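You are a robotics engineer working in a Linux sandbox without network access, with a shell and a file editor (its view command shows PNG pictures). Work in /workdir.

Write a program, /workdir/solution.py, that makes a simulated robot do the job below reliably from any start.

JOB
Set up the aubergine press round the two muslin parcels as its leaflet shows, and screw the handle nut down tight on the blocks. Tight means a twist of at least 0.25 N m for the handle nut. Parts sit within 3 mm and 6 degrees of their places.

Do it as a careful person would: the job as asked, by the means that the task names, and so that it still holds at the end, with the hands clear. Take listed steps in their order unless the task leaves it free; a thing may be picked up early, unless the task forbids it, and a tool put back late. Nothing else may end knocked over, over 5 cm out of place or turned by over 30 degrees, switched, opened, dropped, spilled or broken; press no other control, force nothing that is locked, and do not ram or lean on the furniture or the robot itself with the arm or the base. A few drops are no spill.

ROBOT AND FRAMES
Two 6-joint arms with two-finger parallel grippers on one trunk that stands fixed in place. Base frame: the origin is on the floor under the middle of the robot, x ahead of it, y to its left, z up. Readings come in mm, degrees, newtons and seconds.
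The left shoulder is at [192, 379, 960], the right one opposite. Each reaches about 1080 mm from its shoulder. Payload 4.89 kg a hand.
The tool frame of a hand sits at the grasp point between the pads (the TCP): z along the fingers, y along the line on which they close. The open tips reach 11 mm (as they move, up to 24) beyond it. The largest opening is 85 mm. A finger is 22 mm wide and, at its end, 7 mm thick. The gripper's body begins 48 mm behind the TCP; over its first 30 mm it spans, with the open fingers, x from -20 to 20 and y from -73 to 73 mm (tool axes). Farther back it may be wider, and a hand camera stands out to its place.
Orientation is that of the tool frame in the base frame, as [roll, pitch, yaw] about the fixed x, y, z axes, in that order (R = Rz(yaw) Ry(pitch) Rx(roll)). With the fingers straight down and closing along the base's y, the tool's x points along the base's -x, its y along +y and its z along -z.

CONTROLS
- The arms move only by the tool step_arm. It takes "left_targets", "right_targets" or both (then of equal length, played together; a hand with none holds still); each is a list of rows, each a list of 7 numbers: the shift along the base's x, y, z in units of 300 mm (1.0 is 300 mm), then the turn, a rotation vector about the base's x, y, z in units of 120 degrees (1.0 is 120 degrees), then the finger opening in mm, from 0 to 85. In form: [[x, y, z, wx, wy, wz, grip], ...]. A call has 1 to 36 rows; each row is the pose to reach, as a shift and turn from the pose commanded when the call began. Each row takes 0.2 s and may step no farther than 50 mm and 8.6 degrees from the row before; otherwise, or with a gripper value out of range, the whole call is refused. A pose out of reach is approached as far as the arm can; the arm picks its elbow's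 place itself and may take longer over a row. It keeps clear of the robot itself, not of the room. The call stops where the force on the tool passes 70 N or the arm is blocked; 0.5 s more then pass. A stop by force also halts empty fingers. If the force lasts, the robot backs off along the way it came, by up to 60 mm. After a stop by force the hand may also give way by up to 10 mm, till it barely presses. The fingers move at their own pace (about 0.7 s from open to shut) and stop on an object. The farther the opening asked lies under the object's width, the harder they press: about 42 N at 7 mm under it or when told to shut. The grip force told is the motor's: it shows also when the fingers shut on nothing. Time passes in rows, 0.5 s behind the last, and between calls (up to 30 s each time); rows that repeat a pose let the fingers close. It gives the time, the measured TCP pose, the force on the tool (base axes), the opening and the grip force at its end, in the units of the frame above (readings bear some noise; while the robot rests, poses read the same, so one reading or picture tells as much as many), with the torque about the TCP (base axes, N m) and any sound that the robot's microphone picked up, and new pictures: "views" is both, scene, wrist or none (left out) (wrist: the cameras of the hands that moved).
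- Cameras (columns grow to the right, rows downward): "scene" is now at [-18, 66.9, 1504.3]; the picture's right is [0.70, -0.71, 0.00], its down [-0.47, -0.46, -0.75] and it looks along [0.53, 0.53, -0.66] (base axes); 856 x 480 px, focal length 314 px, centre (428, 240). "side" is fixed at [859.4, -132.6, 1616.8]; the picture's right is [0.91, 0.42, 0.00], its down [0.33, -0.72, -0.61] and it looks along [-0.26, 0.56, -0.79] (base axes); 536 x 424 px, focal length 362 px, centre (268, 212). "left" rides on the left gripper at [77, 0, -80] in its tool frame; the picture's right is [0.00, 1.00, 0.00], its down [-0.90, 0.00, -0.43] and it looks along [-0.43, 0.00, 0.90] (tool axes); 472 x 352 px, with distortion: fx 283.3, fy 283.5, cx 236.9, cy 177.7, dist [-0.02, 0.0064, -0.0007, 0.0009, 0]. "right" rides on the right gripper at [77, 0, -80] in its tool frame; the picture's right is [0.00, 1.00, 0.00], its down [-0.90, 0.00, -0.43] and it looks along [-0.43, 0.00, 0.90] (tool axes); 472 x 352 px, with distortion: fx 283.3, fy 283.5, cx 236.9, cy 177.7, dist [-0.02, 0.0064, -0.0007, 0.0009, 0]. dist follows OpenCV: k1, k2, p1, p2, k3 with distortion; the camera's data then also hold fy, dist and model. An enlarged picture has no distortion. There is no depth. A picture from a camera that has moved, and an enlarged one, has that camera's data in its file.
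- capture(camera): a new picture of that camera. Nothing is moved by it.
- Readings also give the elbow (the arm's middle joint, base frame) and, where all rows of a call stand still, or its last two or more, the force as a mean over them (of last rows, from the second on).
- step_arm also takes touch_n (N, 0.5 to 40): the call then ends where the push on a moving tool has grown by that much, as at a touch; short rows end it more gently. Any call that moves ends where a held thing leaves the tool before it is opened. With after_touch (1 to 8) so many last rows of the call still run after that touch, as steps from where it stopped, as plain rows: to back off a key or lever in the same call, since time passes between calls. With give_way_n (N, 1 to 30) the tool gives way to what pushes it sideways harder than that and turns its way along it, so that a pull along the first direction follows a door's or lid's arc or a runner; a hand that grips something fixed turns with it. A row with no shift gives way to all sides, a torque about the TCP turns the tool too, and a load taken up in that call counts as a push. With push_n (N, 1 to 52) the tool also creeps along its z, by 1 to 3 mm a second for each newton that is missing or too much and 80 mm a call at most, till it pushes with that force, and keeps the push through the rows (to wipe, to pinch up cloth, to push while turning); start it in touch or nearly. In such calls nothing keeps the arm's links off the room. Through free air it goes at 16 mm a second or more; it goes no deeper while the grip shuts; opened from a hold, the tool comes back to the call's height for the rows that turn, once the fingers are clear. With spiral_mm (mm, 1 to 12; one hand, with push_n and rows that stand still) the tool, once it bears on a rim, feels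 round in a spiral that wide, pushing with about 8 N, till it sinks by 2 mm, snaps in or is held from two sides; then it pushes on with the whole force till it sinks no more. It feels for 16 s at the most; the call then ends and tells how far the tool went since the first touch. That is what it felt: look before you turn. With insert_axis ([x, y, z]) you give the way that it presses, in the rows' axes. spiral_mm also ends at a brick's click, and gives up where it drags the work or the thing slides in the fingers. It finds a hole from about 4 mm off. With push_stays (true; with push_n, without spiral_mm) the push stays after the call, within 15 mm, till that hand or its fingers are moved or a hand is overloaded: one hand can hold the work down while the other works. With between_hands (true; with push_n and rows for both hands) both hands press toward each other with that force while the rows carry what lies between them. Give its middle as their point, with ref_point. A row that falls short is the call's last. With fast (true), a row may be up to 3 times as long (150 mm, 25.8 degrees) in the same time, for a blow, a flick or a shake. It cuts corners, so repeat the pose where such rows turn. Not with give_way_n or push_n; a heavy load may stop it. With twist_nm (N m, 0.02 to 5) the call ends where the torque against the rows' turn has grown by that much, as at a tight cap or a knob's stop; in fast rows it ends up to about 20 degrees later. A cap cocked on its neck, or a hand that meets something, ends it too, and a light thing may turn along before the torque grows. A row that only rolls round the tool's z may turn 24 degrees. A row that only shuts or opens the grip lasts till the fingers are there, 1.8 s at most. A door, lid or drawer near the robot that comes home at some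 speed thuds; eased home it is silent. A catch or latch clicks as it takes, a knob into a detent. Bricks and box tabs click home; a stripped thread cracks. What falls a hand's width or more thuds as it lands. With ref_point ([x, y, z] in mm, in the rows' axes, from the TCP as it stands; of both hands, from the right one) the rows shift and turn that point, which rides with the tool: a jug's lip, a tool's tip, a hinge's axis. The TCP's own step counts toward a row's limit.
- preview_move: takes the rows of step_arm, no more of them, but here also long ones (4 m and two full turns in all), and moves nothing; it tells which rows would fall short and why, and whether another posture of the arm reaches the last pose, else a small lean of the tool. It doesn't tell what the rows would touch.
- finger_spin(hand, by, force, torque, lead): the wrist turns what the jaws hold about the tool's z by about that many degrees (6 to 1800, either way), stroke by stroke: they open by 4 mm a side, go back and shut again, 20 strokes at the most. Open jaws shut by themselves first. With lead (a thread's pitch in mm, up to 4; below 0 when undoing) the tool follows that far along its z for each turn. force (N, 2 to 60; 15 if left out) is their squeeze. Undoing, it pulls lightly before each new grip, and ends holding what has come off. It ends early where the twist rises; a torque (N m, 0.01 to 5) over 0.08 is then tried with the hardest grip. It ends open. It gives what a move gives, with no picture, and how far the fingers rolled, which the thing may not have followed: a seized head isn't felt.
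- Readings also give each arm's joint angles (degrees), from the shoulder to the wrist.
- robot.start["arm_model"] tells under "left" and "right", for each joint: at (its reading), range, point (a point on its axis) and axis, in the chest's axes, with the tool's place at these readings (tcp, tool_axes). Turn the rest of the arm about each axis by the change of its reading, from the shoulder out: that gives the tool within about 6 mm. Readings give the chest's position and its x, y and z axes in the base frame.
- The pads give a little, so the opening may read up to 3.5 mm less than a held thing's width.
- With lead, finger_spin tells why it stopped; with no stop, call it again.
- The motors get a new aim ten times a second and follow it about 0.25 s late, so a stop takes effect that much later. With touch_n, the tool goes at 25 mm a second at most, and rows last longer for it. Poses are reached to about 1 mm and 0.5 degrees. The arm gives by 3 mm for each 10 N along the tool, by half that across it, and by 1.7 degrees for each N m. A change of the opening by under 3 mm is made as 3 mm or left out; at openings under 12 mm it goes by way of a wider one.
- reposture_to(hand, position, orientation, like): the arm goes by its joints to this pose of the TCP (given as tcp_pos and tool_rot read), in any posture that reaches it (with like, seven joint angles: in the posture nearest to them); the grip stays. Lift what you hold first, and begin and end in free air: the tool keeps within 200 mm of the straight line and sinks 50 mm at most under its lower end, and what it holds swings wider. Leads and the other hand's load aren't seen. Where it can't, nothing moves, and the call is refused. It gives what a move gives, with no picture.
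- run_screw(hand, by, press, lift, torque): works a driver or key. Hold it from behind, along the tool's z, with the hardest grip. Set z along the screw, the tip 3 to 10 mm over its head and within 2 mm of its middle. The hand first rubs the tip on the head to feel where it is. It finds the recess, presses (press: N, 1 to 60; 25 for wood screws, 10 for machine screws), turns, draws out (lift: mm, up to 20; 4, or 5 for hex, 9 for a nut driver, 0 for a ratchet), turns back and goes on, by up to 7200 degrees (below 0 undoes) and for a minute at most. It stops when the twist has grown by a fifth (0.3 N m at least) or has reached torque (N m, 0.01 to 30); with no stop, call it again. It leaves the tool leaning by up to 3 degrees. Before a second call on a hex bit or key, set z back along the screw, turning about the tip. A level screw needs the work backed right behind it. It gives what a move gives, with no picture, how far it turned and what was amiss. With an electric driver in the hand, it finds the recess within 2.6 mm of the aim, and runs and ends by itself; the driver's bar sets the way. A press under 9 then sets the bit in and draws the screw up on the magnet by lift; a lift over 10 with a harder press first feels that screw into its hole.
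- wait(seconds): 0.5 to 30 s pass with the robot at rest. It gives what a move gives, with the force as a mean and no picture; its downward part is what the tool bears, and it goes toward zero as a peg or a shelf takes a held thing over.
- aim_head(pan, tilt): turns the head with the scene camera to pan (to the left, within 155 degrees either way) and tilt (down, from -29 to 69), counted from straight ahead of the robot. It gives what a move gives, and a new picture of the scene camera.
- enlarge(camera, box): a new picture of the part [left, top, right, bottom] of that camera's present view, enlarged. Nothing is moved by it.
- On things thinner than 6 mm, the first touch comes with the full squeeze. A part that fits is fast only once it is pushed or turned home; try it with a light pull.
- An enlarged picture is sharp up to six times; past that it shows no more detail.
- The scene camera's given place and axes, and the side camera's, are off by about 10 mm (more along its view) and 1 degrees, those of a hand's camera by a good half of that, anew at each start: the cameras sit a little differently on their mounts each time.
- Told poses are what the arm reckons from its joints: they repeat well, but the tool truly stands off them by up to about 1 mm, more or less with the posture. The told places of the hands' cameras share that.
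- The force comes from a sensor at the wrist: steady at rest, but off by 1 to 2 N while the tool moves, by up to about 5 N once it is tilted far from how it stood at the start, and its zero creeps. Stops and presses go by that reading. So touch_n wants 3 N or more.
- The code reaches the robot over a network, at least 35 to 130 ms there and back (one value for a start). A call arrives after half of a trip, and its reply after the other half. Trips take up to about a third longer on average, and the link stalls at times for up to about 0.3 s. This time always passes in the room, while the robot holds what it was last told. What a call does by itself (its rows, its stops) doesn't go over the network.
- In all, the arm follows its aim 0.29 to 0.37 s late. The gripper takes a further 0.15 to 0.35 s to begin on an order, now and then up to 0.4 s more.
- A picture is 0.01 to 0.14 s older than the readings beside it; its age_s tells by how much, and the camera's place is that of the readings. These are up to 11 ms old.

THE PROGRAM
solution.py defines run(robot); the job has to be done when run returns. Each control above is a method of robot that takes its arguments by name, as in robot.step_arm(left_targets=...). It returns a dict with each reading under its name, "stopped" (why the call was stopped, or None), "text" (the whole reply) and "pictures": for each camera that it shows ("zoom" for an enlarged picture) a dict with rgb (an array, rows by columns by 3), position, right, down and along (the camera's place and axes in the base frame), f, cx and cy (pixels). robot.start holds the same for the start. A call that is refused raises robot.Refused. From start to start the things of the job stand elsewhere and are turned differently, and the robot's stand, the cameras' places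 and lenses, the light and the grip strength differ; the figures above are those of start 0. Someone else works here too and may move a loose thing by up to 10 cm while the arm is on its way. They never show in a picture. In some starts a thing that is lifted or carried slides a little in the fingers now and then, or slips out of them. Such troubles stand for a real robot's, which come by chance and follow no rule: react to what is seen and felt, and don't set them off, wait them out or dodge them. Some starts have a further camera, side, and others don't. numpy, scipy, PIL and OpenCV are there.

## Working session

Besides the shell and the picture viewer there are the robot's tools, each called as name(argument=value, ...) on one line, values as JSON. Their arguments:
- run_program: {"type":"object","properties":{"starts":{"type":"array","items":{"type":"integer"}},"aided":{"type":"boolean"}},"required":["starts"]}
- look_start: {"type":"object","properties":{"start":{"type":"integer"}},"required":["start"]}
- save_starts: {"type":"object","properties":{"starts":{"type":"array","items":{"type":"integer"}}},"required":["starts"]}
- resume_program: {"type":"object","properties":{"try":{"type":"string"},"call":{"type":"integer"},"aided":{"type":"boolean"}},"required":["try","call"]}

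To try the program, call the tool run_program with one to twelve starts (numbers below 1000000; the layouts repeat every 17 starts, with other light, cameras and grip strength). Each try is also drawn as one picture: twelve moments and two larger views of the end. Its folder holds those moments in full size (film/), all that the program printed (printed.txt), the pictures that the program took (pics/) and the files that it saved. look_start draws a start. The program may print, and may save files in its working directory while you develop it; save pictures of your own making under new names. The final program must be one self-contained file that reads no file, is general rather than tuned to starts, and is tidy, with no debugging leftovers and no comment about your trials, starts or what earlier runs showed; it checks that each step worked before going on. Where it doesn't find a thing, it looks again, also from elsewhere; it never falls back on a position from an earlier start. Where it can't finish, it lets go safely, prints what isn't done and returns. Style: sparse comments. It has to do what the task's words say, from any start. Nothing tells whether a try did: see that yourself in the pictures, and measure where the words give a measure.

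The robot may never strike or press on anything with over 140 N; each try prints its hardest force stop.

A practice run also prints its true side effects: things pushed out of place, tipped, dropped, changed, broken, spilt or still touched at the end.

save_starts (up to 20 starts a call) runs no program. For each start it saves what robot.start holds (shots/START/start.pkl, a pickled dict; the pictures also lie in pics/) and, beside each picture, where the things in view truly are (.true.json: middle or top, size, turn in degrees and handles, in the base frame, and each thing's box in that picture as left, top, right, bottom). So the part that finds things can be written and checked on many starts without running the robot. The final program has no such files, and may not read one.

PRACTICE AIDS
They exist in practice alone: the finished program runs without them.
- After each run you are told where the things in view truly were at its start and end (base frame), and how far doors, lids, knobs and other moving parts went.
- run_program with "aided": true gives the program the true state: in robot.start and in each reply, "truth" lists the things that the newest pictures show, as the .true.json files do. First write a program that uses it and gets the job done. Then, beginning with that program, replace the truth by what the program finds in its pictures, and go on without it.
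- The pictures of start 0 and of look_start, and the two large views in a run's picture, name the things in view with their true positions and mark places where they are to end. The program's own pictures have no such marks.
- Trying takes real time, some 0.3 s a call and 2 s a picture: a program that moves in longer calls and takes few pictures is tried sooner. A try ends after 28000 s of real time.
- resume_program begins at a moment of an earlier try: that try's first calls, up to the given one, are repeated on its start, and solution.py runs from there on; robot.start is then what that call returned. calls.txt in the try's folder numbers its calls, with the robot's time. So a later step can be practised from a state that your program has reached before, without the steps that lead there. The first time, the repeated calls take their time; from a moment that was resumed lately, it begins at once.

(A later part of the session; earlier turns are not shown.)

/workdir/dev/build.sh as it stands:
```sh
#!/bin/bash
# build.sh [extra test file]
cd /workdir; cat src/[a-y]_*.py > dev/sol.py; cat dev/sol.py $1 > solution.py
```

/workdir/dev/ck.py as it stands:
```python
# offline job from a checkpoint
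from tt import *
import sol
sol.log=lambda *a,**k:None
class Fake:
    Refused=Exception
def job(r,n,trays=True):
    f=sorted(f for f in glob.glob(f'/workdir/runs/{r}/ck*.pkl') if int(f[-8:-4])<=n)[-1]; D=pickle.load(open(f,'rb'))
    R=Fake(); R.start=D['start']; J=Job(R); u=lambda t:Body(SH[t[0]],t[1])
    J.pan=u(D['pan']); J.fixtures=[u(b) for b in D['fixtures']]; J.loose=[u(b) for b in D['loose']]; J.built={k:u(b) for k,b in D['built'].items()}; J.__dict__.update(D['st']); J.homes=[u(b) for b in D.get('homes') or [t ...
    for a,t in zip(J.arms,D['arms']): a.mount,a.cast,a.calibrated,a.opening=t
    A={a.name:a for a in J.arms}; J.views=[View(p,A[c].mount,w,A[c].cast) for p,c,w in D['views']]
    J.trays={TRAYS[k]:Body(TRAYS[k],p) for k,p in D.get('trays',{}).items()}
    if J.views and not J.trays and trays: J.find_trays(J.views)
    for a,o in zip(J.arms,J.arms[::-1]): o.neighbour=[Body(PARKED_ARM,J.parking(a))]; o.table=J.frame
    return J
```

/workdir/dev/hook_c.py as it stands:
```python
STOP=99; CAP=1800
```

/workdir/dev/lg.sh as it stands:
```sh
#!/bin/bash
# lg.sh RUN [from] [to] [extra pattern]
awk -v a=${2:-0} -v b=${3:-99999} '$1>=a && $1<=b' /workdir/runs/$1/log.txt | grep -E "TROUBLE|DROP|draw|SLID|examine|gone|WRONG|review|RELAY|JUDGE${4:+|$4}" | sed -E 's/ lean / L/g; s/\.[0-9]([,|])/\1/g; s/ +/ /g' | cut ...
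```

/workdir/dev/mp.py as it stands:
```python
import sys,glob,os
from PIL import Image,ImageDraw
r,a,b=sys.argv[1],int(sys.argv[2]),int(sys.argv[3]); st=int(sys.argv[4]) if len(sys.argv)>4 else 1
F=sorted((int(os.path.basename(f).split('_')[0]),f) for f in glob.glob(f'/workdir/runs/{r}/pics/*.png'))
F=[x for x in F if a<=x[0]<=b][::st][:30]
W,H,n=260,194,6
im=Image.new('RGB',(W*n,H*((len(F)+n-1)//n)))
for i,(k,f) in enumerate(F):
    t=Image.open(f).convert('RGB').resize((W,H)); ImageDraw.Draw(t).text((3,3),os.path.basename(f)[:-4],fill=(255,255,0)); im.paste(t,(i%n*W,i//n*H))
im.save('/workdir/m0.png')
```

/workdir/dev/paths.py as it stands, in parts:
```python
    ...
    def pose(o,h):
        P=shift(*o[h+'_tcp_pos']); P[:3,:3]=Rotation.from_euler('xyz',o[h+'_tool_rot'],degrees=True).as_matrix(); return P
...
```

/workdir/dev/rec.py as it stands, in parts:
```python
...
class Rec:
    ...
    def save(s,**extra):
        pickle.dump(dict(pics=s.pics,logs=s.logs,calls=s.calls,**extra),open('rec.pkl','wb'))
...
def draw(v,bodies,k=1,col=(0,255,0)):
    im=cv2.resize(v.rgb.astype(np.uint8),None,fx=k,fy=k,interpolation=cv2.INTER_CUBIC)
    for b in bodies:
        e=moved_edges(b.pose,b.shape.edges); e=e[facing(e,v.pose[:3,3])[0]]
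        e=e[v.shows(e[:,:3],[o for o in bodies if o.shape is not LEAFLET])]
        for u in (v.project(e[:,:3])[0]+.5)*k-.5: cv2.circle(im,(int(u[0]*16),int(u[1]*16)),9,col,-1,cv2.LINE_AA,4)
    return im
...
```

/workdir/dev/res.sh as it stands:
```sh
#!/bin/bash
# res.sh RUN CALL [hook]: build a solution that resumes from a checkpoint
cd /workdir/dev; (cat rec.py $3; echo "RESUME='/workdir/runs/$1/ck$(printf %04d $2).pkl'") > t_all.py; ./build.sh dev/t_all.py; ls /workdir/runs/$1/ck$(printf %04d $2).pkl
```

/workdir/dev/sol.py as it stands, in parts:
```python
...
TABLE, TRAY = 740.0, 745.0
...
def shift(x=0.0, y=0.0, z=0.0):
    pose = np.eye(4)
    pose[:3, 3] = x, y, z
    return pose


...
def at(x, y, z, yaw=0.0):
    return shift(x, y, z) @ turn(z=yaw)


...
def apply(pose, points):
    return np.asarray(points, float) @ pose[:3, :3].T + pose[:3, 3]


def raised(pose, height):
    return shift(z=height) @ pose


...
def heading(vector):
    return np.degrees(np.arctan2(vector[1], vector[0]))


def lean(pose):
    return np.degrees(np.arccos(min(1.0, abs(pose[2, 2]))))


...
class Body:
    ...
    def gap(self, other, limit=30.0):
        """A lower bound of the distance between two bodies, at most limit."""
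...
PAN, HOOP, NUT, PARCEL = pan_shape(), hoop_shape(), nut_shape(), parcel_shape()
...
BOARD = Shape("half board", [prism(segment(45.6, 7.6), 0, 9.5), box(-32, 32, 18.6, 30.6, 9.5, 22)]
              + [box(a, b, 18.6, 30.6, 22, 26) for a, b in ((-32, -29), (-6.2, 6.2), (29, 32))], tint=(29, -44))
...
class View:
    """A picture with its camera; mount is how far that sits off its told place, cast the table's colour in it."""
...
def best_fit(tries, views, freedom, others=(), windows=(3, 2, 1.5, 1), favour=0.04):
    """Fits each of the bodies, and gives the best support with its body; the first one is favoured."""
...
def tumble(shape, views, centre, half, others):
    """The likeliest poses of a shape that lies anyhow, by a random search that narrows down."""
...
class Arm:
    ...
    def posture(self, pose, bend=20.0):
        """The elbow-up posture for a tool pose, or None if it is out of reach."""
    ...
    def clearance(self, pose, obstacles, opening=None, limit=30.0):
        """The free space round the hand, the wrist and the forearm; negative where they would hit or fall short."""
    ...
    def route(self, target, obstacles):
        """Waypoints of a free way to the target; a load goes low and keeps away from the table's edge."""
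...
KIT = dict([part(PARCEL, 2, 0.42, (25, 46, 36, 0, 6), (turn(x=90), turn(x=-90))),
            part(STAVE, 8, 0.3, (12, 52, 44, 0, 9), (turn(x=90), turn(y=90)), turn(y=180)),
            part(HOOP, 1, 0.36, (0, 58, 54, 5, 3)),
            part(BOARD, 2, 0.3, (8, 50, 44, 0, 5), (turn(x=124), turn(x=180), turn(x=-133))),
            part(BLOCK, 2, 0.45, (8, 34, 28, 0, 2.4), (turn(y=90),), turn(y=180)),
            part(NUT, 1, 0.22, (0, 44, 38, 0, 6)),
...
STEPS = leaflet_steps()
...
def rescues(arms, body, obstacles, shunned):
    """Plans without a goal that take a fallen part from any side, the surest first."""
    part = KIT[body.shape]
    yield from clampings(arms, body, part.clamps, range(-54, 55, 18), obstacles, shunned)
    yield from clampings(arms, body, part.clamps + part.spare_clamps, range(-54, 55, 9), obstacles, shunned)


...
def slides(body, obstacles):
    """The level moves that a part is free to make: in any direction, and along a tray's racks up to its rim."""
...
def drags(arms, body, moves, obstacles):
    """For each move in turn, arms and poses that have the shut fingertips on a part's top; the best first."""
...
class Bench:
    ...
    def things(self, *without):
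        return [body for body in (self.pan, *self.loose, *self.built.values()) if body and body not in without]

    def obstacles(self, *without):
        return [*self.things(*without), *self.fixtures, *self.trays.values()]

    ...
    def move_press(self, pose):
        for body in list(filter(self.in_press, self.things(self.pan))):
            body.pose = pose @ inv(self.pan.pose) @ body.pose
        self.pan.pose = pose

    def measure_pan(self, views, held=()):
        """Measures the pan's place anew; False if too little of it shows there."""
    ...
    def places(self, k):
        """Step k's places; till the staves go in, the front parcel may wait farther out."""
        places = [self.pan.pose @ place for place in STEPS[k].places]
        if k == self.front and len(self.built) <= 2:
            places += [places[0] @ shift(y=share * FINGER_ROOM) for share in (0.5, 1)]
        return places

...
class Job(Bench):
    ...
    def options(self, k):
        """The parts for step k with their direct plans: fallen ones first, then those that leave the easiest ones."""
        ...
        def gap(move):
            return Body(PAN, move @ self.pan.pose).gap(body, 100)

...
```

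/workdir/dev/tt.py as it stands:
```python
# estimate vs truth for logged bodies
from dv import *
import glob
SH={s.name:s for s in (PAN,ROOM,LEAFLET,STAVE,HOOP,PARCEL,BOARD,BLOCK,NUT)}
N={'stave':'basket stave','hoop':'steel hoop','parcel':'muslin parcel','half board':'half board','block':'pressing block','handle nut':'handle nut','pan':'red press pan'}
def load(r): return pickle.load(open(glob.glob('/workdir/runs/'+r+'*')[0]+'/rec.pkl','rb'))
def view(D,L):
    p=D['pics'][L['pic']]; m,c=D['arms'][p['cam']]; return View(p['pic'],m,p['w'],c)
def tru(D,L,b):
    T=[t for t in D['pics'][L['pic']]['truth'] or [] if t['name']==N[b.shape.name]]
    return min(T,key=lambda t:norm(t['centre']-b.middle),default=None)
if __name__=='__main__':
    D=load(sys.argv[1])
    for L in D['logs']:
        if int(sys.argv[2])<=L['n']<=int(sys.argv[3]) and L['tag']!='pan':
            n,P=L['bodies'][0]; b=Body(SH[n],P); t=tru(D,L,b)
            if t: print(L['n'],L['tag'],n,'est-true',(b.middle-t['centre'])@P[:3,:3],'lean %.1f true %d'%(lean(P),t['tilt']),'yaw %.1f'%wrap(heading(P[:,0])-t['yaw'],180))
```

run_program(starts=[83,84], aided=true)

```text
start 83: the program ran to its end; ended at 212 s after 85 calls; force stops 0; side effects: none; picture: runs/059_start83/film.png
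truly, at the start (base frame, mm): red press pan middle [859.0, -28.0, 813.0], turned -179.0 degrees; basket stave middle [841.0, 323.0, 795.0], turned -88.0 degrees; basket stave middle [885.0, 263.0, 795.0], turned -88.0 degrees; basket stave middle [944.0, 192.0, 795.0], turned -76.0 degrees; basket stave middle [877.0, 157.0, 795.0], turned 114.0 degrees; basket stave middle [879.0, 208.0, 795.0], turned -83.0 degrees; basket stave middle [987.0, 271.0, 790.0], turned -90.0 degrees; basket stave middle [915.0, 205.0, 795.0], turned -88.0 degrees; basket stave middle [766.0, 127.0, 795.0], turned -64.0 degrees; steel hoop middle [728.0, 254.0, 754.0], turned 106.0 degrees; muslin parcel middle [882.0, -242.0, 771.0], turned -89.0 degrees; half board middle [813.0, -242.0, 758.0], turned -89.0 degrees; pressing block middle [711.0, -209.0, 757.0], turned -89.0 degrees; muslin parcel middle [883.0, -358.0, 771.0], turned -89.0 degrees; half board middle [814.0, -358.0, 758.0], turned -89.0 degrees; pressing block middle [712.0, -261.0, 757.0], turned -89.0 degrees
truly, at the end (base frame, mm): red press pan middle [831.0, -56.0, 813.0], turned 180.0 degrees; basket stave middle [841.0, 323.0, 795.0], turned -88.0 degrees; basket stave middle [885.0, 263.0, 795.0], turned -88.0 degrees; basket stave middle [944.0, 192.0, 795.0], turned -76.0 degrees; basket stave middle [877.0, 157.0, 795.0], turned 114.0 degrees; basket stave middle [879.0, 208.0, 795.0], turned -83.0 degrees; basket stave middle [987.0, 271.0, 790.0], turned -90.0 degrees; basket stave middle [915.0, 205.0, 795.0], turned -88.0 degrees; basket stave middle [766.0, 127.0, 795.0], turned -64.0 degrees; steel hoop middle [728.0, 254.0, 754.0], turned 106.0 degrees; muslin parcel middle [882.0, -242.0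, 771.0], turned -89.0 degrees; half board middle [813.0, -242.0, 758.0], turned -89.0 degrees; pressing block middle [711.0, -209.0, 757.0], turned -89.0 degrees; muslin parcel middle [831.0, -89.0, 792.0], turned -180.0 degrees; half board middle [814.0, -358.0, 758.0], turned -89.0 degrees; pressing block middle [712.0, -261.0, 757.0], turned -89.0 degrees
reached 1 []

start 84: the program ran to its end; ended at 206 s after 81 calls; force stops 0; side effects: none; picture: runs/059_start84/film.png
truly, at the start (base frame, mm): red press pan middle [737.0, -79.0, 813.0], turned -91.0 degrees; basket stave middle [872.0, 250.0, 795.0], turned 95.0 degrees; basket stave middle [779.0, 78.0, 795.0], turned -23.0 degrees; basket stave middle [739.0, 284.0, 795.0], turned 116.0 degrees; basket stave middle [681.0, 77.0, 795.0], turned 147.0 degrees; basket stave middle [984.0, 253.0, 790.0], turned -90.0 degrees; basket stave middle [863.0, 180.0, 795.0], turned -37.0 degrees; basket stave middle [796.0, 282.0, 795.0], turned -138.0 degrees; basket stave middle [864.0, 106.0, 795.0], turned 95.0 degrees; steel hoop middle [699.0, 177.0, 754.0], turned -1.0 degrees; muslin parcel middle [895.0, -286.0, 771.0], turned -91.0 degrees; half board middle [826.0, -285.0, 758.0], turned -91.0 degrees; pressing block middle [725.0, -250.0, 757.0], turned -91.0 degrees; muslin parcel middle [894.0, -402.0, 771.0], turned -91.0 degrees; half board middle [825.0, -401.0, 758.0], turned -91.0 degrees; pressing block middle [724.0, -302.0, 757.0], turned -91.0 degrees
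truly, at the end (base frame, mm): red press pan middle [737.0, -79.0, 813.0], turned -91.0 degrees; basket stave middle [872.0, 250.0, 795.0], turned 95.0 degrees; basket stave middle [779.0, 78.0, 795.0], turned -23.0 degrees; basket stave middle [739.0, 284.0, 795.0], turned 116.0 degrees; basket stave middle [681.0, 77.0, 795.0], turned 147.0 degrees; basket stave middle [984.0, 253.0, 790.0], turned -90.0 degrees; basket stave middle [863.0, 180.0, 795.0], turned -37.0 degrees; basket stave middle [796.0, 282.0, 795.0], turned -138.0 degrees; basket stave middle [864.0, 106.0, 795.0], turned 95.0 degrees; steel hoop middle [699.0, 177.0, 754.0], turned -1.0 degrees; muslin parcel middle [770.0, -78.0, 792.0], turned -90.0 degrees; half board middle [826.0, -285.0, 758.0], turned -91.0 degrees; pressing block middle [725.0, -250.0, 757.0], turned -91.0 degrees; muslin parcel middle [893.0, -400.0, 771.0], turned -86.0 degrees; half board middle [825.0, -401.0, 758.0], turned -91.0 degrees; pressing block middle [724.0, -302.0, 757.0], turned -91.0 degrees
reached 1 ['the parcel slipped out']
```

View /workdir/m0.png

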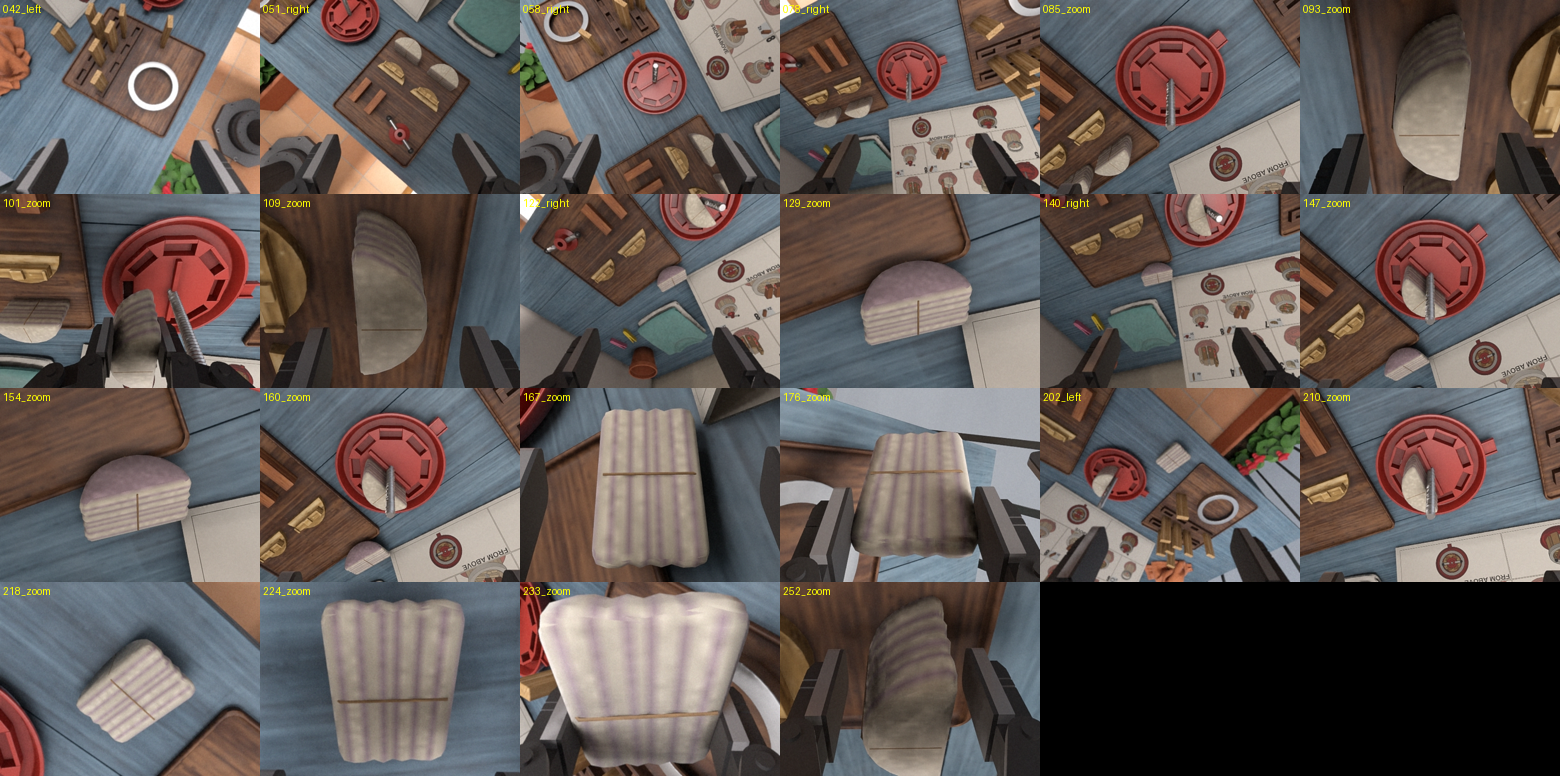

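```bash
cd /workdir/dev; python3 mp.py 058_start83 255 440 2; cp ../m0.png ../m1.png; python3 mp.py 058_start83 440 720 3; python3 - <<'E'
import glob,os
print(' '.join(sorted((os.path.basename(f)[:-4] for f in glob.glob('/workdir/runs/058_start83/pics/*.png')),key=lambda s:int(s.split('_')[0]))[80:230]).replace('_zoom',''))
E
```

```text
252 255 263 269 271 274 280 287 289 292 298 305 307 310 315 324 326 329 334 344 346 349 355 361 363 366 372 379 381 384 388 397 399 402 408 413 415 419 425 430 432 435 442 449 451 454 460 466 468 472 476 484 486 489 496 503_right 505_right 507_right 509 511 513 516 518 522 527 535 537 540 544 552 555 558 562 570 572 575 582_right 584_right 586_right 588 591 593 595 597 599 602 612_right 614_right 616_right 618 620 622 625 627 629 633 635 638 640 642 645 647 649 652 659_right 661_right 663_right 665 667 669 672 679 687_right 689_right 691_right 693 695 697 700 702 705 708 710 713 717 719 722 724 726 729 731 733 736 738 740 743 746 748 751 753 756 759 762 764 767 769 771 774 776 778
```

View /workdir/m1.png

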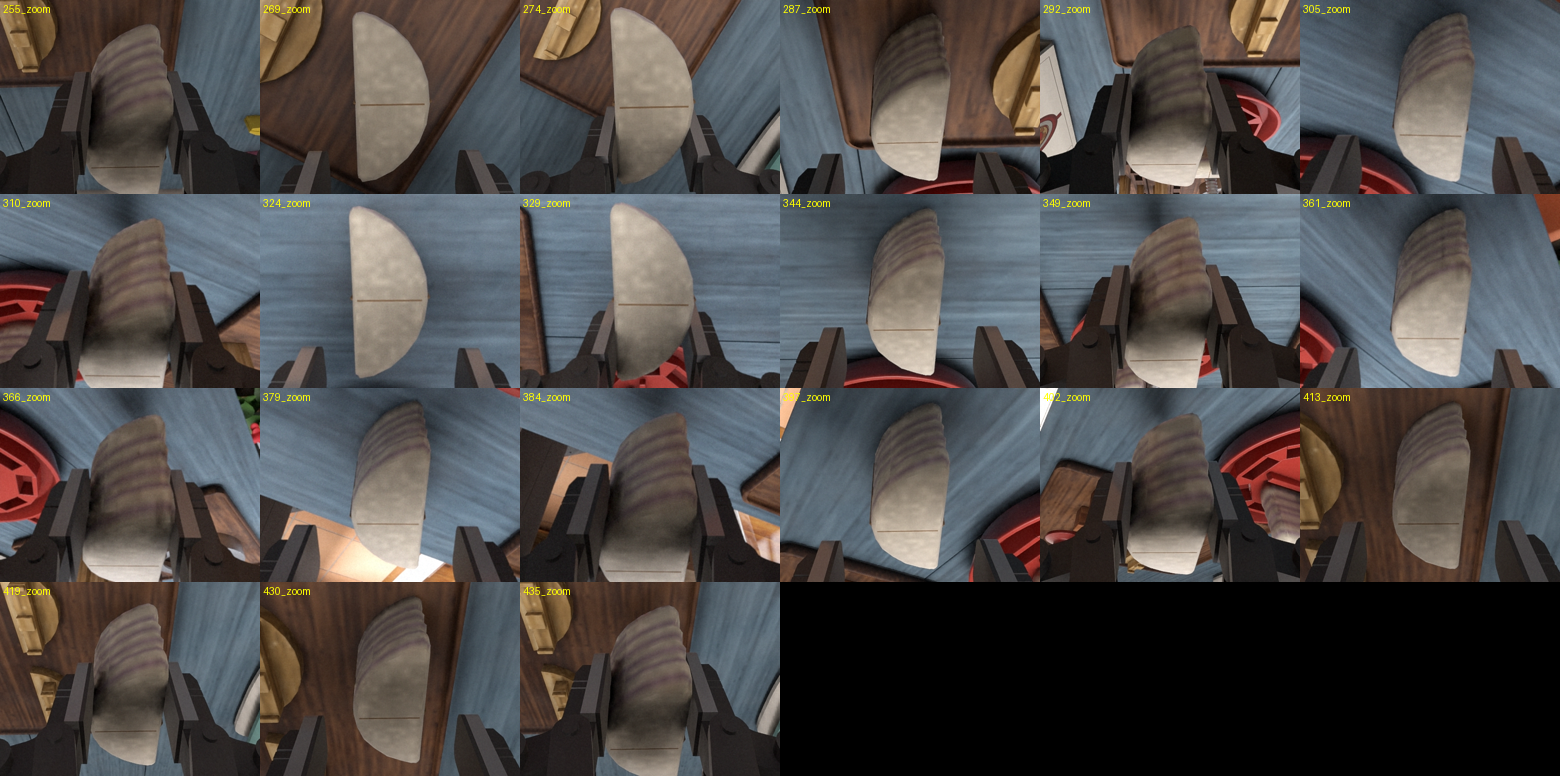

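View /workdir/m0.png

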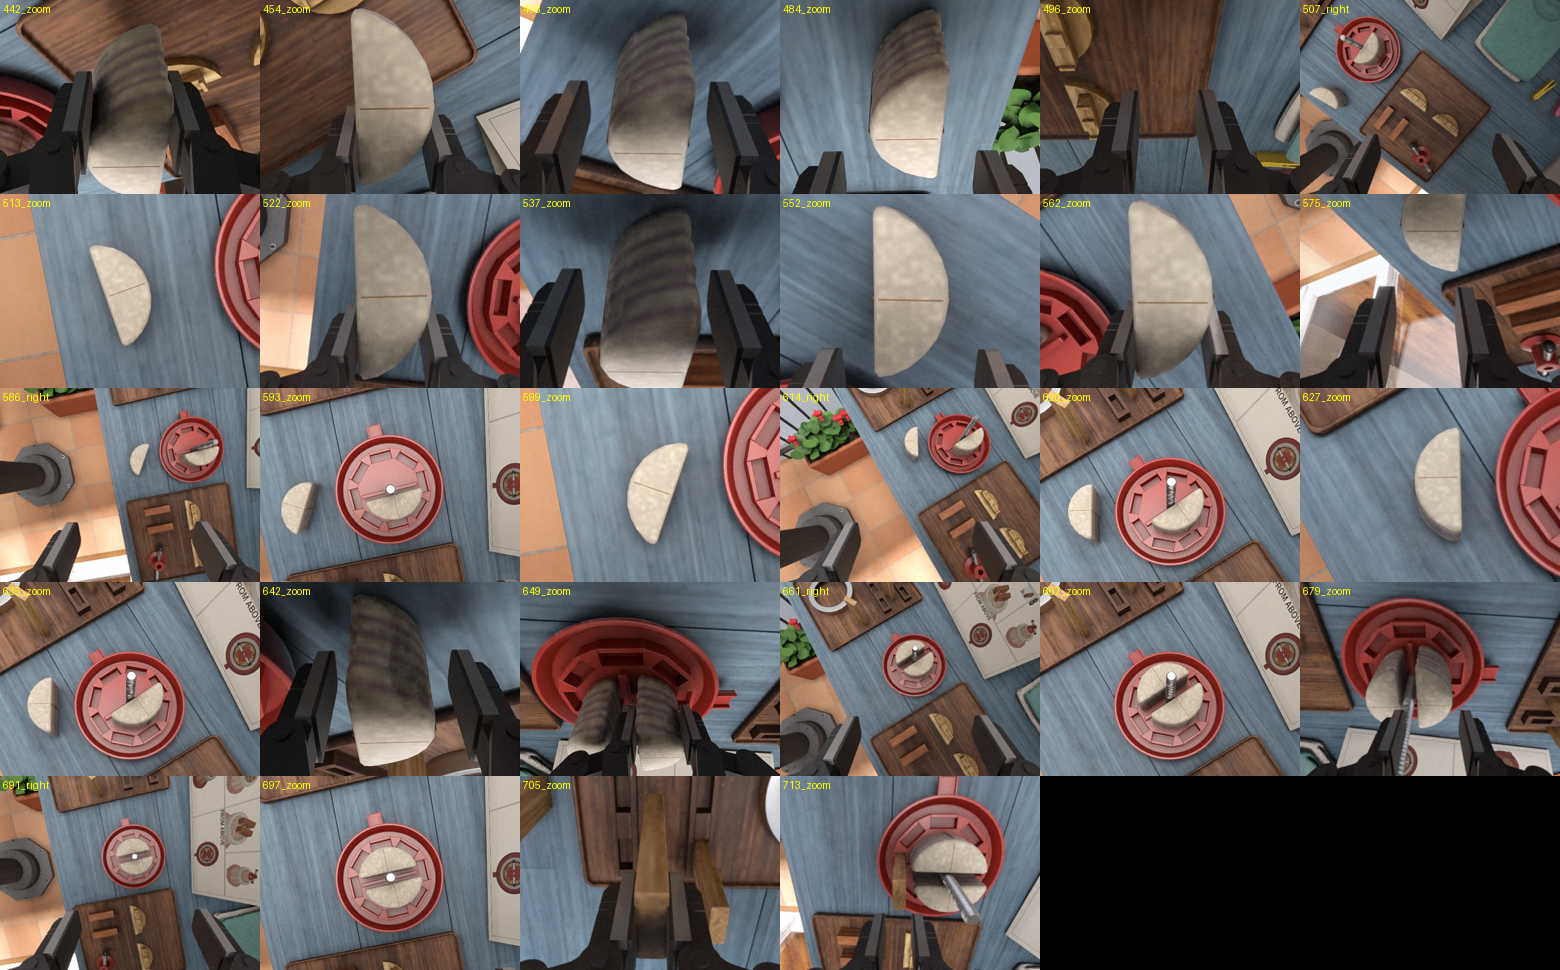

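```bash
cd /workdir/dev; ls ../runs/059_start83/ck* ../runs/059_start84/ck*; sed -n '186,240p' ../runs/058_start83/calls.txt | tr '\n' ';'; ./build.sh dev/rec.py; cat > q83.py <<'E'
from ck import *
J=job('059_start83',999); print(J.pan.pose[:2,3],heading(J.pan.pose[:,0]),J.front,J.built.keys())
J.move_press(at(*apply(at(829,-55,0,-177),(0,8.5,0))[:2],TABLE,-177))
for yaw in (0,):
  for it in range(14):
    k=J.front
    body,plan=J.options(k)[0]
    if plan is None: print('no direct'); break
    arm=plan.arm; J.shunned[arm,id(plan.grasp)]+=1
    arm.pose=raised(plan.start@plan.grasp.pose,60); arm.load=Body(PARCEL,inv(plan.grasp.pose)); arm.opening=26.5; arm.width=34
    obs=J.obstacles(body); entry=KIT[PARCEL].entry; place=inv(J.pan.pose)@plan.goal
    outward=J.pan.pose[:3,:2]@apply(place,PARCEL.middle)[:2]; outward*=entry.outward/norm(outward)
    T=plan.goal@plan.grasp.pose
    hovers=[shift(*outward*s)@raised(T,entry.hover) for s in (1,.7,.4,.2)]
    H=next((p for p in hovers if arm.posture(p,14.0)),hovers[-1])
    try: r=len(arm.route(H,obs))
    except Trouble as e: r=e
    print(arm.name,'%.1f %.1f'%(lean(T),plan.cost),[round(arm.clearance(p,obs),1) for p in hovers],r); arm.load=None
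E
python3 q83.py
```

```text
../runs/059_start83/ck0000.pkl
../runs/059_start83/ck0027.pkl
../runs/059_start83/ck0041.pkl
../runs/059_start83/ck0057.pkl
../runs/059_start83/ck0070.pkl
../runs/059_start83/ck0085.pkl
../runs/059_start84/ck0000.pkl
../runs/059_start84/ck0028.pkl
../runs/059_start84/ck0042.pkl
../runs/059_start84/ck0054.pkl
../runs/059_start84/ck0066.pkl
../runs/059_start84/ck0081.pkl
186 568.5 s enlarge;187 570.7 s step_arm;188 570.8 s enlarge;189 583.9 s step_arm;190 584.0 s enlarge;191 588.7 s step_arm;192 588.8 s enlarge;193 591.4 s step_arm;194 593.1 s step_arm;195 593.3 s enlarge;196 596.8 s step_arm;197 601.0 s step_arm;198 601.1 s enlarge;199 605.9 s step_arm;200 608.5 s step_arm;201 610.2 s step_arm;202 612.7 s step_arm;203 616.8 s step_arm;204 617.9 s wait;205 619.6 s step_arm;206 620.7 s wait;207 622.3 s step_arm;208 628.3 s step_arm;209 628.4 s enlarge;210 633.5 s step_arm;211 635.2 s step_arm;212 637.0 s step_arm;213 638.6 s step_arm;214 638.8 s enlarge;215 642.8 s step_arm;216 642.9 s enlarge;217 645.3 s step_arm;218 647.1 s step_arm;219 647.2 s enlarge;220 648.7 s wait;221 650.5 s step_arm;222 651.6 s wait;223 653.1 s step_arm;224 659.1 s step_arm;225 661.5 s step_arm;226 661.5 s enlarge;227 666.7 s step_arm;228 668.5 s step_arm;229 670.2 s step_arm;230 675.4 s step_arm;231 676.9 s step_arm;232 677.0 s enlarge;233 681.0 s step_arm;234 681.1 s enlarge;235 683.7 s step_arm;236 685.5 s step_arm;237 685.6 s enlarge;238 687.0 s wait;239 688.4 s step_arm;240 689.5 s wait;[832.3  -64.47] 179.73681522443084 1 dict_keys([0])
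right 12.0 2.1 [np.float64(8.4), np.float64(7.4), np.float64(7.6), np.float64(4.1)] 3
right 12.0 3.1 [np.float64(8.4), np.float64(7.4), np.float64(7.6), np.float64(4.1)] 3
right 12.0 3.4 [np.float64(8.4), np.float64(7.4), np.float64(7.6), np.float64(4.1)] 3
right 20.0 3.5 [np.float64(12.0), np.float64(11.8), np.float64(8.7), np.float64(6.6)] 3
right 12.0 4.1 [np.float64(8.4), np.float64(7.4), np.float64(7.6), np.float64(4.1)] 3
right 20.0 4.4 [np.float64(12.0), np.float64(11.8), np.float64(8.7), np.float64(6.6)] 3
right 12.0 4.4 [np.float64(8.4), np.float64(7.4), np.float64(7.6), np.float64(4.1)] 3
right 20.0 4.5 [np.float64(12.0), np.float64(11.8), np.float64(8.7), np.float64(6.6)] 3
right 12.0 4.9 [np.float64(12.8), np.float64(10.9), np.float64(8.2), np.float64(7.0)] 3
right 12.0 5.1 [np.float64(8.4), np.float64(7.4), np.float64(7.6), np.float64(4.1)] 3
right 20.0 5.4 [np.float64(12.0), np.float64(11.8), np.float64(8.7), np.float64(6.6)] 3
right 12.0 5.4 [np.float64(8.4), np.float64(7.4), np.float64(7.6), np.float64(4.1)] 3
right 20.0 5.5 [np.float64(12.0), np.float64(11.8), np.float64(8.7), np.float64(6.6)] 3
right 12.0 5.9 [np.float64(12.8), np.float64(10.9), np.float64(8.2), np.float64(7.0)] 3
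```

```bash
cd /workdir/dev; sed -n '88,100p' ../runs/058_start83/calls.txt | tr '\n' ';'; cat > mkck.py <<'E'
from ck import *
def mk(src,dst,n,pan,nb,drop,doubts):
    D=pickle.load(open('/workdir/runs/'+src,'rb')); P=pan if pan is not None else D['pan'][1]
    D['pan']=('pan',P); D['n']=n
    D['built']={k:(STEPS[k].shape.name,P@STEPS[k].places[0]) for k in range(nb)}
    D['loose']=[t for t in D['loose'] if t[0] not in drop]
    D['st']['doubts']=[np.array(d,float) for d in doubts]; D['arms']=[(a,b,c,85.0) for a,b,c,_ in D['arms']]
    pickle.dump(D,open('/workdir/runs/%s/ck%04d.pkl'%(dst,n),'wb'))
if __name__=='__main__':
    mk('059_start83/ck0085.pkl','058_start83',96,at(*apply(at(829,-55,0,-177),(0,8.5,0))[:2]+(1.5,0),TABLE,-177),1,['parcel'],[(890,-200,800)])
    mk('059_start84/ck0042.pkl','058_start84',240,None,12,['parcel','stave','hoop','half board'],[(760,-190,850)])
E
python3 mkck.py; echo "STOP=3; CAP=1500" > hook_c.py; ./res.sh 058_start83 96 hook_c.py
```

```text
88 230.5 s step_arm;89 230.6 s enlarge;90 233.2 s step_arm;91 234.8 s step_arm;92 234.9 s enlarge;93 236.0 s wait;94 237.6 s step_arm;95 238.7 s wait;96 240.2 s step_arm;97 243.1 s step_arm;98 243.2 s capture;99 247.8 s step_arm;100 247.9 s capture;/workdir/runs/058_start83/ck0096.pkl
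```

resume_program(try="058_start83", call=96, aided=true)

```text
start 83: the program ran to its end; ended at 1276 s after 310 calls; force stops 0; side effects: none; picture: runs/060_start83/film.png
truly, at the start (base frame, mm): red press pan middle [859.0, -28.0, 813.0], turned -179.0 degrees; basket stave middle [841.0, 323.0, 795.0], turned -88.0 degrees; basket stave middle [885.0, 263.0, 795.0], turned -88.0 degrees; basket stave middle [944.0, 192.0, 795.0], turned -76.0 degrees; basket stave middle [877.0, 157.0, 795.0], turned 114.0 degrees; basket stave middle [879.0, 208.0, 795.0], turned -83.0 degrees; basket stave middle [987.0, 271.0, 790.0], turned -90.0 degrees; basket stave middle [915.0, 205.0, 795.0], turned -88.0 degrees; basket stave middle [766.0, 127.0, 795.0], turned -64.0 degrees; steel hoop middle [728.0, 254.0, 754.0], turned 106.0 degrees; muslin parcel middle [882.0, -242.0, 771.0], turned -89.0 degrees; half board middle [813.0, -242.0, 758.0], turned -89.0 degrees; pressing block middle [711.0, -209.0, 757.0], turned -89.0 degrees; muslin parcel middle [883.0, -358.0, 771.0], turned -89.0 degrees; half board middle [814.0, -358.0, 758.0], turned -89.0 degrees; pressing block middle [712.0, -261.0, 757.0], turned -89.0 degrees
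truly, at the end (base frame, mm): red press pan middle [828.0, -55.0, 813.0], turned -177.0 degrees; basket stave middle [841.0, 323.0, 795.0], turned -88.0 degrees; basket stave middle [775.0, -67.0, 802.0], turned 93.0 degrees; basket stave middle [944.0, 192.0, 795.0], turned -76.0 degrees; basket stave middle [877.0, 157.0, 795.0], turned 114.0 degrees; basket stave middle [879.0, 208.0, 795.0], turned -83.0 degrees; basket stave middle [987.0, 271.0, 790.0], turned -90.0 degrees; basket stave middle [915.0, 205.0, 795.0], turned -88.0 degrees; basket stave middle [766.0, 127.0, 795.0], turned -64.0 degrees; steel hoop middle [728.0, 254.0, 754.0], turned 106.0 degrees; muslin parcel middle [827.0, -39.0, 792.0], turned 2.0 degrees; half board middle [813.0, -242.0, 758.0], turned -89.0 degrees; pressing block middle [711.0, -209.0, 757.0], turned -89.0 degrees; muslin parcel middle [834.0, -89.0, 792.0], turned -176.0 degrees; half board middle [814.0, -358.0, 758.0], turned -89.0 degrees; pressing block middle [712.0, -261.0, 757.0], turned -89.0 degrees
reached 3 ['no parcel can be brought to its place', 'the parcel slipped out', 'a parcel seems to sit wrong', 'a parcel seems to sit wrong', "the parcel isn't where it was"]
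```

```bash
cd /workdir/dev; ./lg.sh 060_start83 0 9999 'seat|placed|other|in press|plan|rescue|STOP|found|pass|pushed' | head -90
```

```text
 109 264s review 1 14
 115 304s examine parcel(995,-170,795|173.5 L85.2) 0.39 parcel(1002,-167,812|83.8 L88.4) 0.58 0.46
 115 304s found parcel(1002,-167,812|83.8 L88.4) 1.18
 121 323s in press parcel(834,-89,791|-176.6 L0.5) 0.72 [2.15 0.2 0.33] 0.57
 121 323s review 1 15
 123 337s draw parcel(1002,-167,812|83.8 L88.4) [-11.72 7.66] right 20.00 [-0.03 0.15 -5.2 ] [0.9 0.2 0.9] None
 124 339s drawn [-14.23 10.05 -7.8 ] [1. 0.4 0.4] None
 125 341s TROUBLE no parcel can be brought to its place
 145 410s examine parcel(1022,38,799|-7.8 L89.5) 0.39 parcel(1025,40,817|100.3 L60.5) 0.52 0.45
 152 431s examine parcel(1019,36,802|-17.5 L85.5) 0.43 parcel(1016,0,826|47.7 L81.5) 0.59 0.51
 166 493s examine parcel(1004,-157,809|-96.8 L21.5) 0.53 parcel(1004,-157,810|-96.9 L22.9) 0.56 0.47
 172 513s examine parcel(1007,-156,807|-103.9 L28.5) 0.49 parcel(1006,-156,808|-103.4 L28.7) 0.50 0.43
 184 546s review 1 14
 199 611s review 1 14
 217 727s examine parcel(939,-224,764|77.7 L61.2) 0.80 parcel(939,-225,766|77.2 L60.4) 0.85 0.60
 217 727s found parcel(939,-225,766|-102.8 L60.4) 1.48
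 223 745s in press parcel(835,-89,791|-176.5 L0.6) 0.72 [3.37 0.57 0.19] 0.64
 223 745s review 1 15
 226 787s draw parcel(939,-225,766|-102.8 L60.4) [ 0. 90.] right 20.00 [0.34 0.63 0.07] [1.1 0.7 2.8] stopped in row 16 (right
 227 793s drawn [-0.56 93.13 -2.33] [ 0.7 -0.4 1.3] None
 240 817s review 1 14
 246 857s examine parcel(939,-222,767|80.0 L66.4) 0.78 parcel(938,-222,766|79.6 L66.4) 0.83 0.60
 246 857s found parcel(938,-222,766|-100.4 L66.4) 1.53
 252 877s in press parcel(835,-89,791|-176.6 L0.7) 0.75 [ 2.97 0.38 -0.14] 0.73
 252 877s review 1 15
 252 877s rescue parcel(938,-222,766|-100.4 L66.4) -0.40 right 57.41 53 68 PASS True [632.52 215.31 844.61] 50.83 34.50 [830.24 -58.84 765.49]
 258 892s STOP stopped in row 5 (right hand): the held thing left the tool; the commanded pose is now the measured one
 259 892s TROUBLE the parcel slipped out
 281 983s examine parcel(937,-223,765|82.2 L54.7) 0.85 parcel(937,-223,766|81.7 L55.3) 0.85 0.58
 281 983s found parcel(937,-223,766|-98.1 L54.7) 1.46
 281 983s rescue parcel(937,-223,766|-98.1 L54.7) -0.58 right 54.84 34.50 49.50 PASS False [635.44 210.36 858.79] 57.32 34.50 [682.73 -77.39 740. ]
 295 1041s pass [-0.12 -0.69 -0.33 -0.24 0.17 -0.05] 34.70 [-0.4 1.5 2. ] None
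 303 1064s plan 1 parcel(670,-55,766|30.0 L0.0) left 12.00 34.50 50.50 2.07 direct
 314 1082s seat [-0.04 0.12 0. ] 0.39 height 0.37 0.71
 317 1087s other 0 [ 3.15 0.03 -0.16] 1.93 0.93 WRONG
 317 1087s placed 1 [-0.51 -0.74 0.17] 1.07 0.99
 317 1087s TROUBLE a parcel seems to sit wrong
 335 1122s in press parcel(827,-35,791|2.1 L0.7) 0.76 [-0.93 0.56 0.28] 1.47
 335 1122s in press parcel(834,-89,791|-176.7 L0.5) 0.72 [2.34 0.14 0.29] 0.52
 335 1122s review 2 14
 340 1140s pushed 2.62 [-0.3 -0.62 0.07 -0.19 0.1 0.06] [-0.7 1.3 0.6] None
 344 1147s placed 1 [-0.54 -0.24 0.28] 1.06 0.97
 344 1147s other 0 [3.6 0.3 0.24] 0.57 0.96 WRONG
 344 1147s TROUBLE a parcel seems to sit wrong
 362 1182s in press parcel(834,-89,791|-177.0 L0.5) 0.74 [2.64 0.81 0.37] 0.73
 362 1182s in press parcel(828,-37,791|2.1 L1.3) 0.71 [-0.6 -0.04 0.46] 1.94
 362 1182s review 1 15
 362 1182s plan 0 parcel(834,-89,791|-177.0 L0.5) right 12.00 34.50 38.50 9.40 direct
 367 1196s TROUBLE the parcel isn't where it was
 384 1225s in press parcel(834,-88,791|-177.1 L0.3) 0.73 [2.83 0.78 0.23] 0.61
 384 1225s review 2 14
 390 1237s in press parcel(828,-38,791|3.0 L0.2) 0.75 [-0.71 -0.74 0.17] 0.51
 390 1237s in press parcel(834,-88,791|-177.0 L0.3) 0.74 [2.78 0.7 0.3 ] 0.63
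 390 1237s review 2 14
 390 1237s plan 2 stave(885,264,795|92.4 L0.0) left 0.00 12 28 1.51 direct
 403 1272s seat [ 0.08 -0.59 0. ] 0.04 height 0.46 0.84
 406 1276s placed 2 [ 0.25 -0.5 0.02] 0.12 0.89
```

```bash
cd /workdir/dev; grep -hE "(placed|other) [01] " ../runs/04[34]*/log.txt ../runs/051*/log.txt | awk -F'[][]' '{n=split($2,a," "); printf "%.1f ", sqrt(a[1]^2+a[2]^2)}' | tr ' ' '\n' | sort -n | tail -15 | tr '\n' ' '; echo; ./build.sh dev/rec.py; cat > q84.py <<'E'
from ck import *
import json,time
from PIL import Image
J=job('058_start84',240); A=J.arms[1]
def V(n,k='zoom'):
    f='/workdir/runs/058_start84/pics/%03d_%s'%(n,k); p=json.load(open(f+'.json')); p['rgb']=np.array(Image.open(f+'.png').convert('RGB'))
    return View(p,A.mount,85,A.cast)
print(sorted(os.path.basename(f)[:-4] for f in glob.glob('/workdir/runs/058_start84/pics/3[0-4]*.png')) if (os:=__import__('os')) else 0)
views=[V(n) for n in (330,332,334)] if os.path.exists('/workdir/runs/058_start84/pics/330_zoom.png') else None
J.measure_pan([V(n) for n in (293,295,297)])
tries=list(tumble(BOARD,views,np.array([755,-175,752.]),60,J.obstacles()))
sure,b=best_fit(tries,views,anyhow,J.things())
print(sure,b.middle,lean(b.pose),b.pose[2,2],b.heights,b.gap(J.pan),[b.gap(t) for t in J.trays.values()],norm((b.middle-J.pan.middle)[:2]))
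pickle.dump((b.pose,J.pan.pose),open('b84.pkl','wb'))
J.loose.append(b); J.views=[V(n,'right') for n in (280,282,284)]
o=J.obstacles(b); t=time.time()
R=list(islice(rescues(J.ready,b,o,Counter()),5)); print('rescues',[(p.arm.name,p.grasp.width,lean(p.start@p.grasp.pose)) for p in R],time.time()-t)
S=list(slides(b,o)); print('slides',np.round(S).tolist())
print('frees',[m.round().tolist() for m in S if any(rescues(J.ready,Body(BOARD,shift(*m)@b.pose),o,Counter()))],time.time()-t)
print('drags',[(a.name,round(lean(p)),m.round().tolist()) for a,p,m in islice(drags(J.ready,b,S,o),3)],time.time()-t)
Image.fromarray(np.hstack([sol.draw(v,[b,J.pan]) for v in views])).save('/workdir/m0.png')
E
timeout 400 python3 q84.py
```

```text
1.2 1.2 1.3 1.3 1.3 1.3 1.3 1.3 1.4 1.4 1.4 1.7 1.8 3.0 3.2 
['300_zoom', '302_zoom', '304_zoom', '316_right', '318_right', '320_right', '322_zoom', '325_zoom', '327_zoom', '330_zoom', '332_zoom', '334_zoom', '336_right', '338_right', '340_right', '342_zoom', '344_zoom', '347_zoom', '349_right']
0.50543505 [ 779.03 -167.42  762.21] 80.72604282675591 -0.16115524586330887 (np.float64(718.2854334871441), np.float64(790.4608456058845)) -3.6181247766739943 [30.0, np.float64(21.569688815330295)] 98.82557081784502
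rescues [('right', 38, np.float64(44.71912773693371)), ('right', 38, np.float64(44.71912773693371)), ('right', 38, np.float64(44.71912773693371)), ('right', 38, np.float64(44.71912773693371)), ('right', 38, np.float64(44.71912773693371))] 7.266467809677124
slides [[90.0, 0.0], [45.0, 0.0], [158.0, 0.0], [83.0, 34.0], [42.0, 17.0], [-6.0, 0.0], [-70.0, -29.0], [-42.0, -17.0], [-28.0, -28.0], [-12.0, -30.0], [-0.0, -28.0], [12.0, -30.0], [30.0, -30.0], [42.0, -17.0], [72.0, -30.0], [-0.0, -28.0]]
frees [[90.0, 0.0], [45.0, 0.0], [158.0, 0.0], [83.0, 34.0], [42.0, 17.0], [-6.0, 0.0], [-70.0, -29.0], [-42.0, -17.0], [-28.0, -28.0], [-12.0, -30.0], [-0.0, -28.0], [12.0, -30.0], [30.0, -30.0], [42.0, -17.0], [72.0, -30.0], [-0.0, -28.0]] 24.166991472244263
drags [('right', 5, [90.0, 0.0]), ('right', 5, [90.0, 0.0]), ('right', 5, [90.0, 0.0])] 38.34867262840271Traceback (most recent call last):
  File "/workdir/dev/q84.py", line 21, in <module>
    Image.fromarray(np.hstack([sol.draw(v,[b,J.pan]) for v in views])).save('/workdir/m0.png')
                               ^^^^^^^^
AttributeError: module 'sol' has no attribute 'draw'. Did you mean: 'drags'?
```

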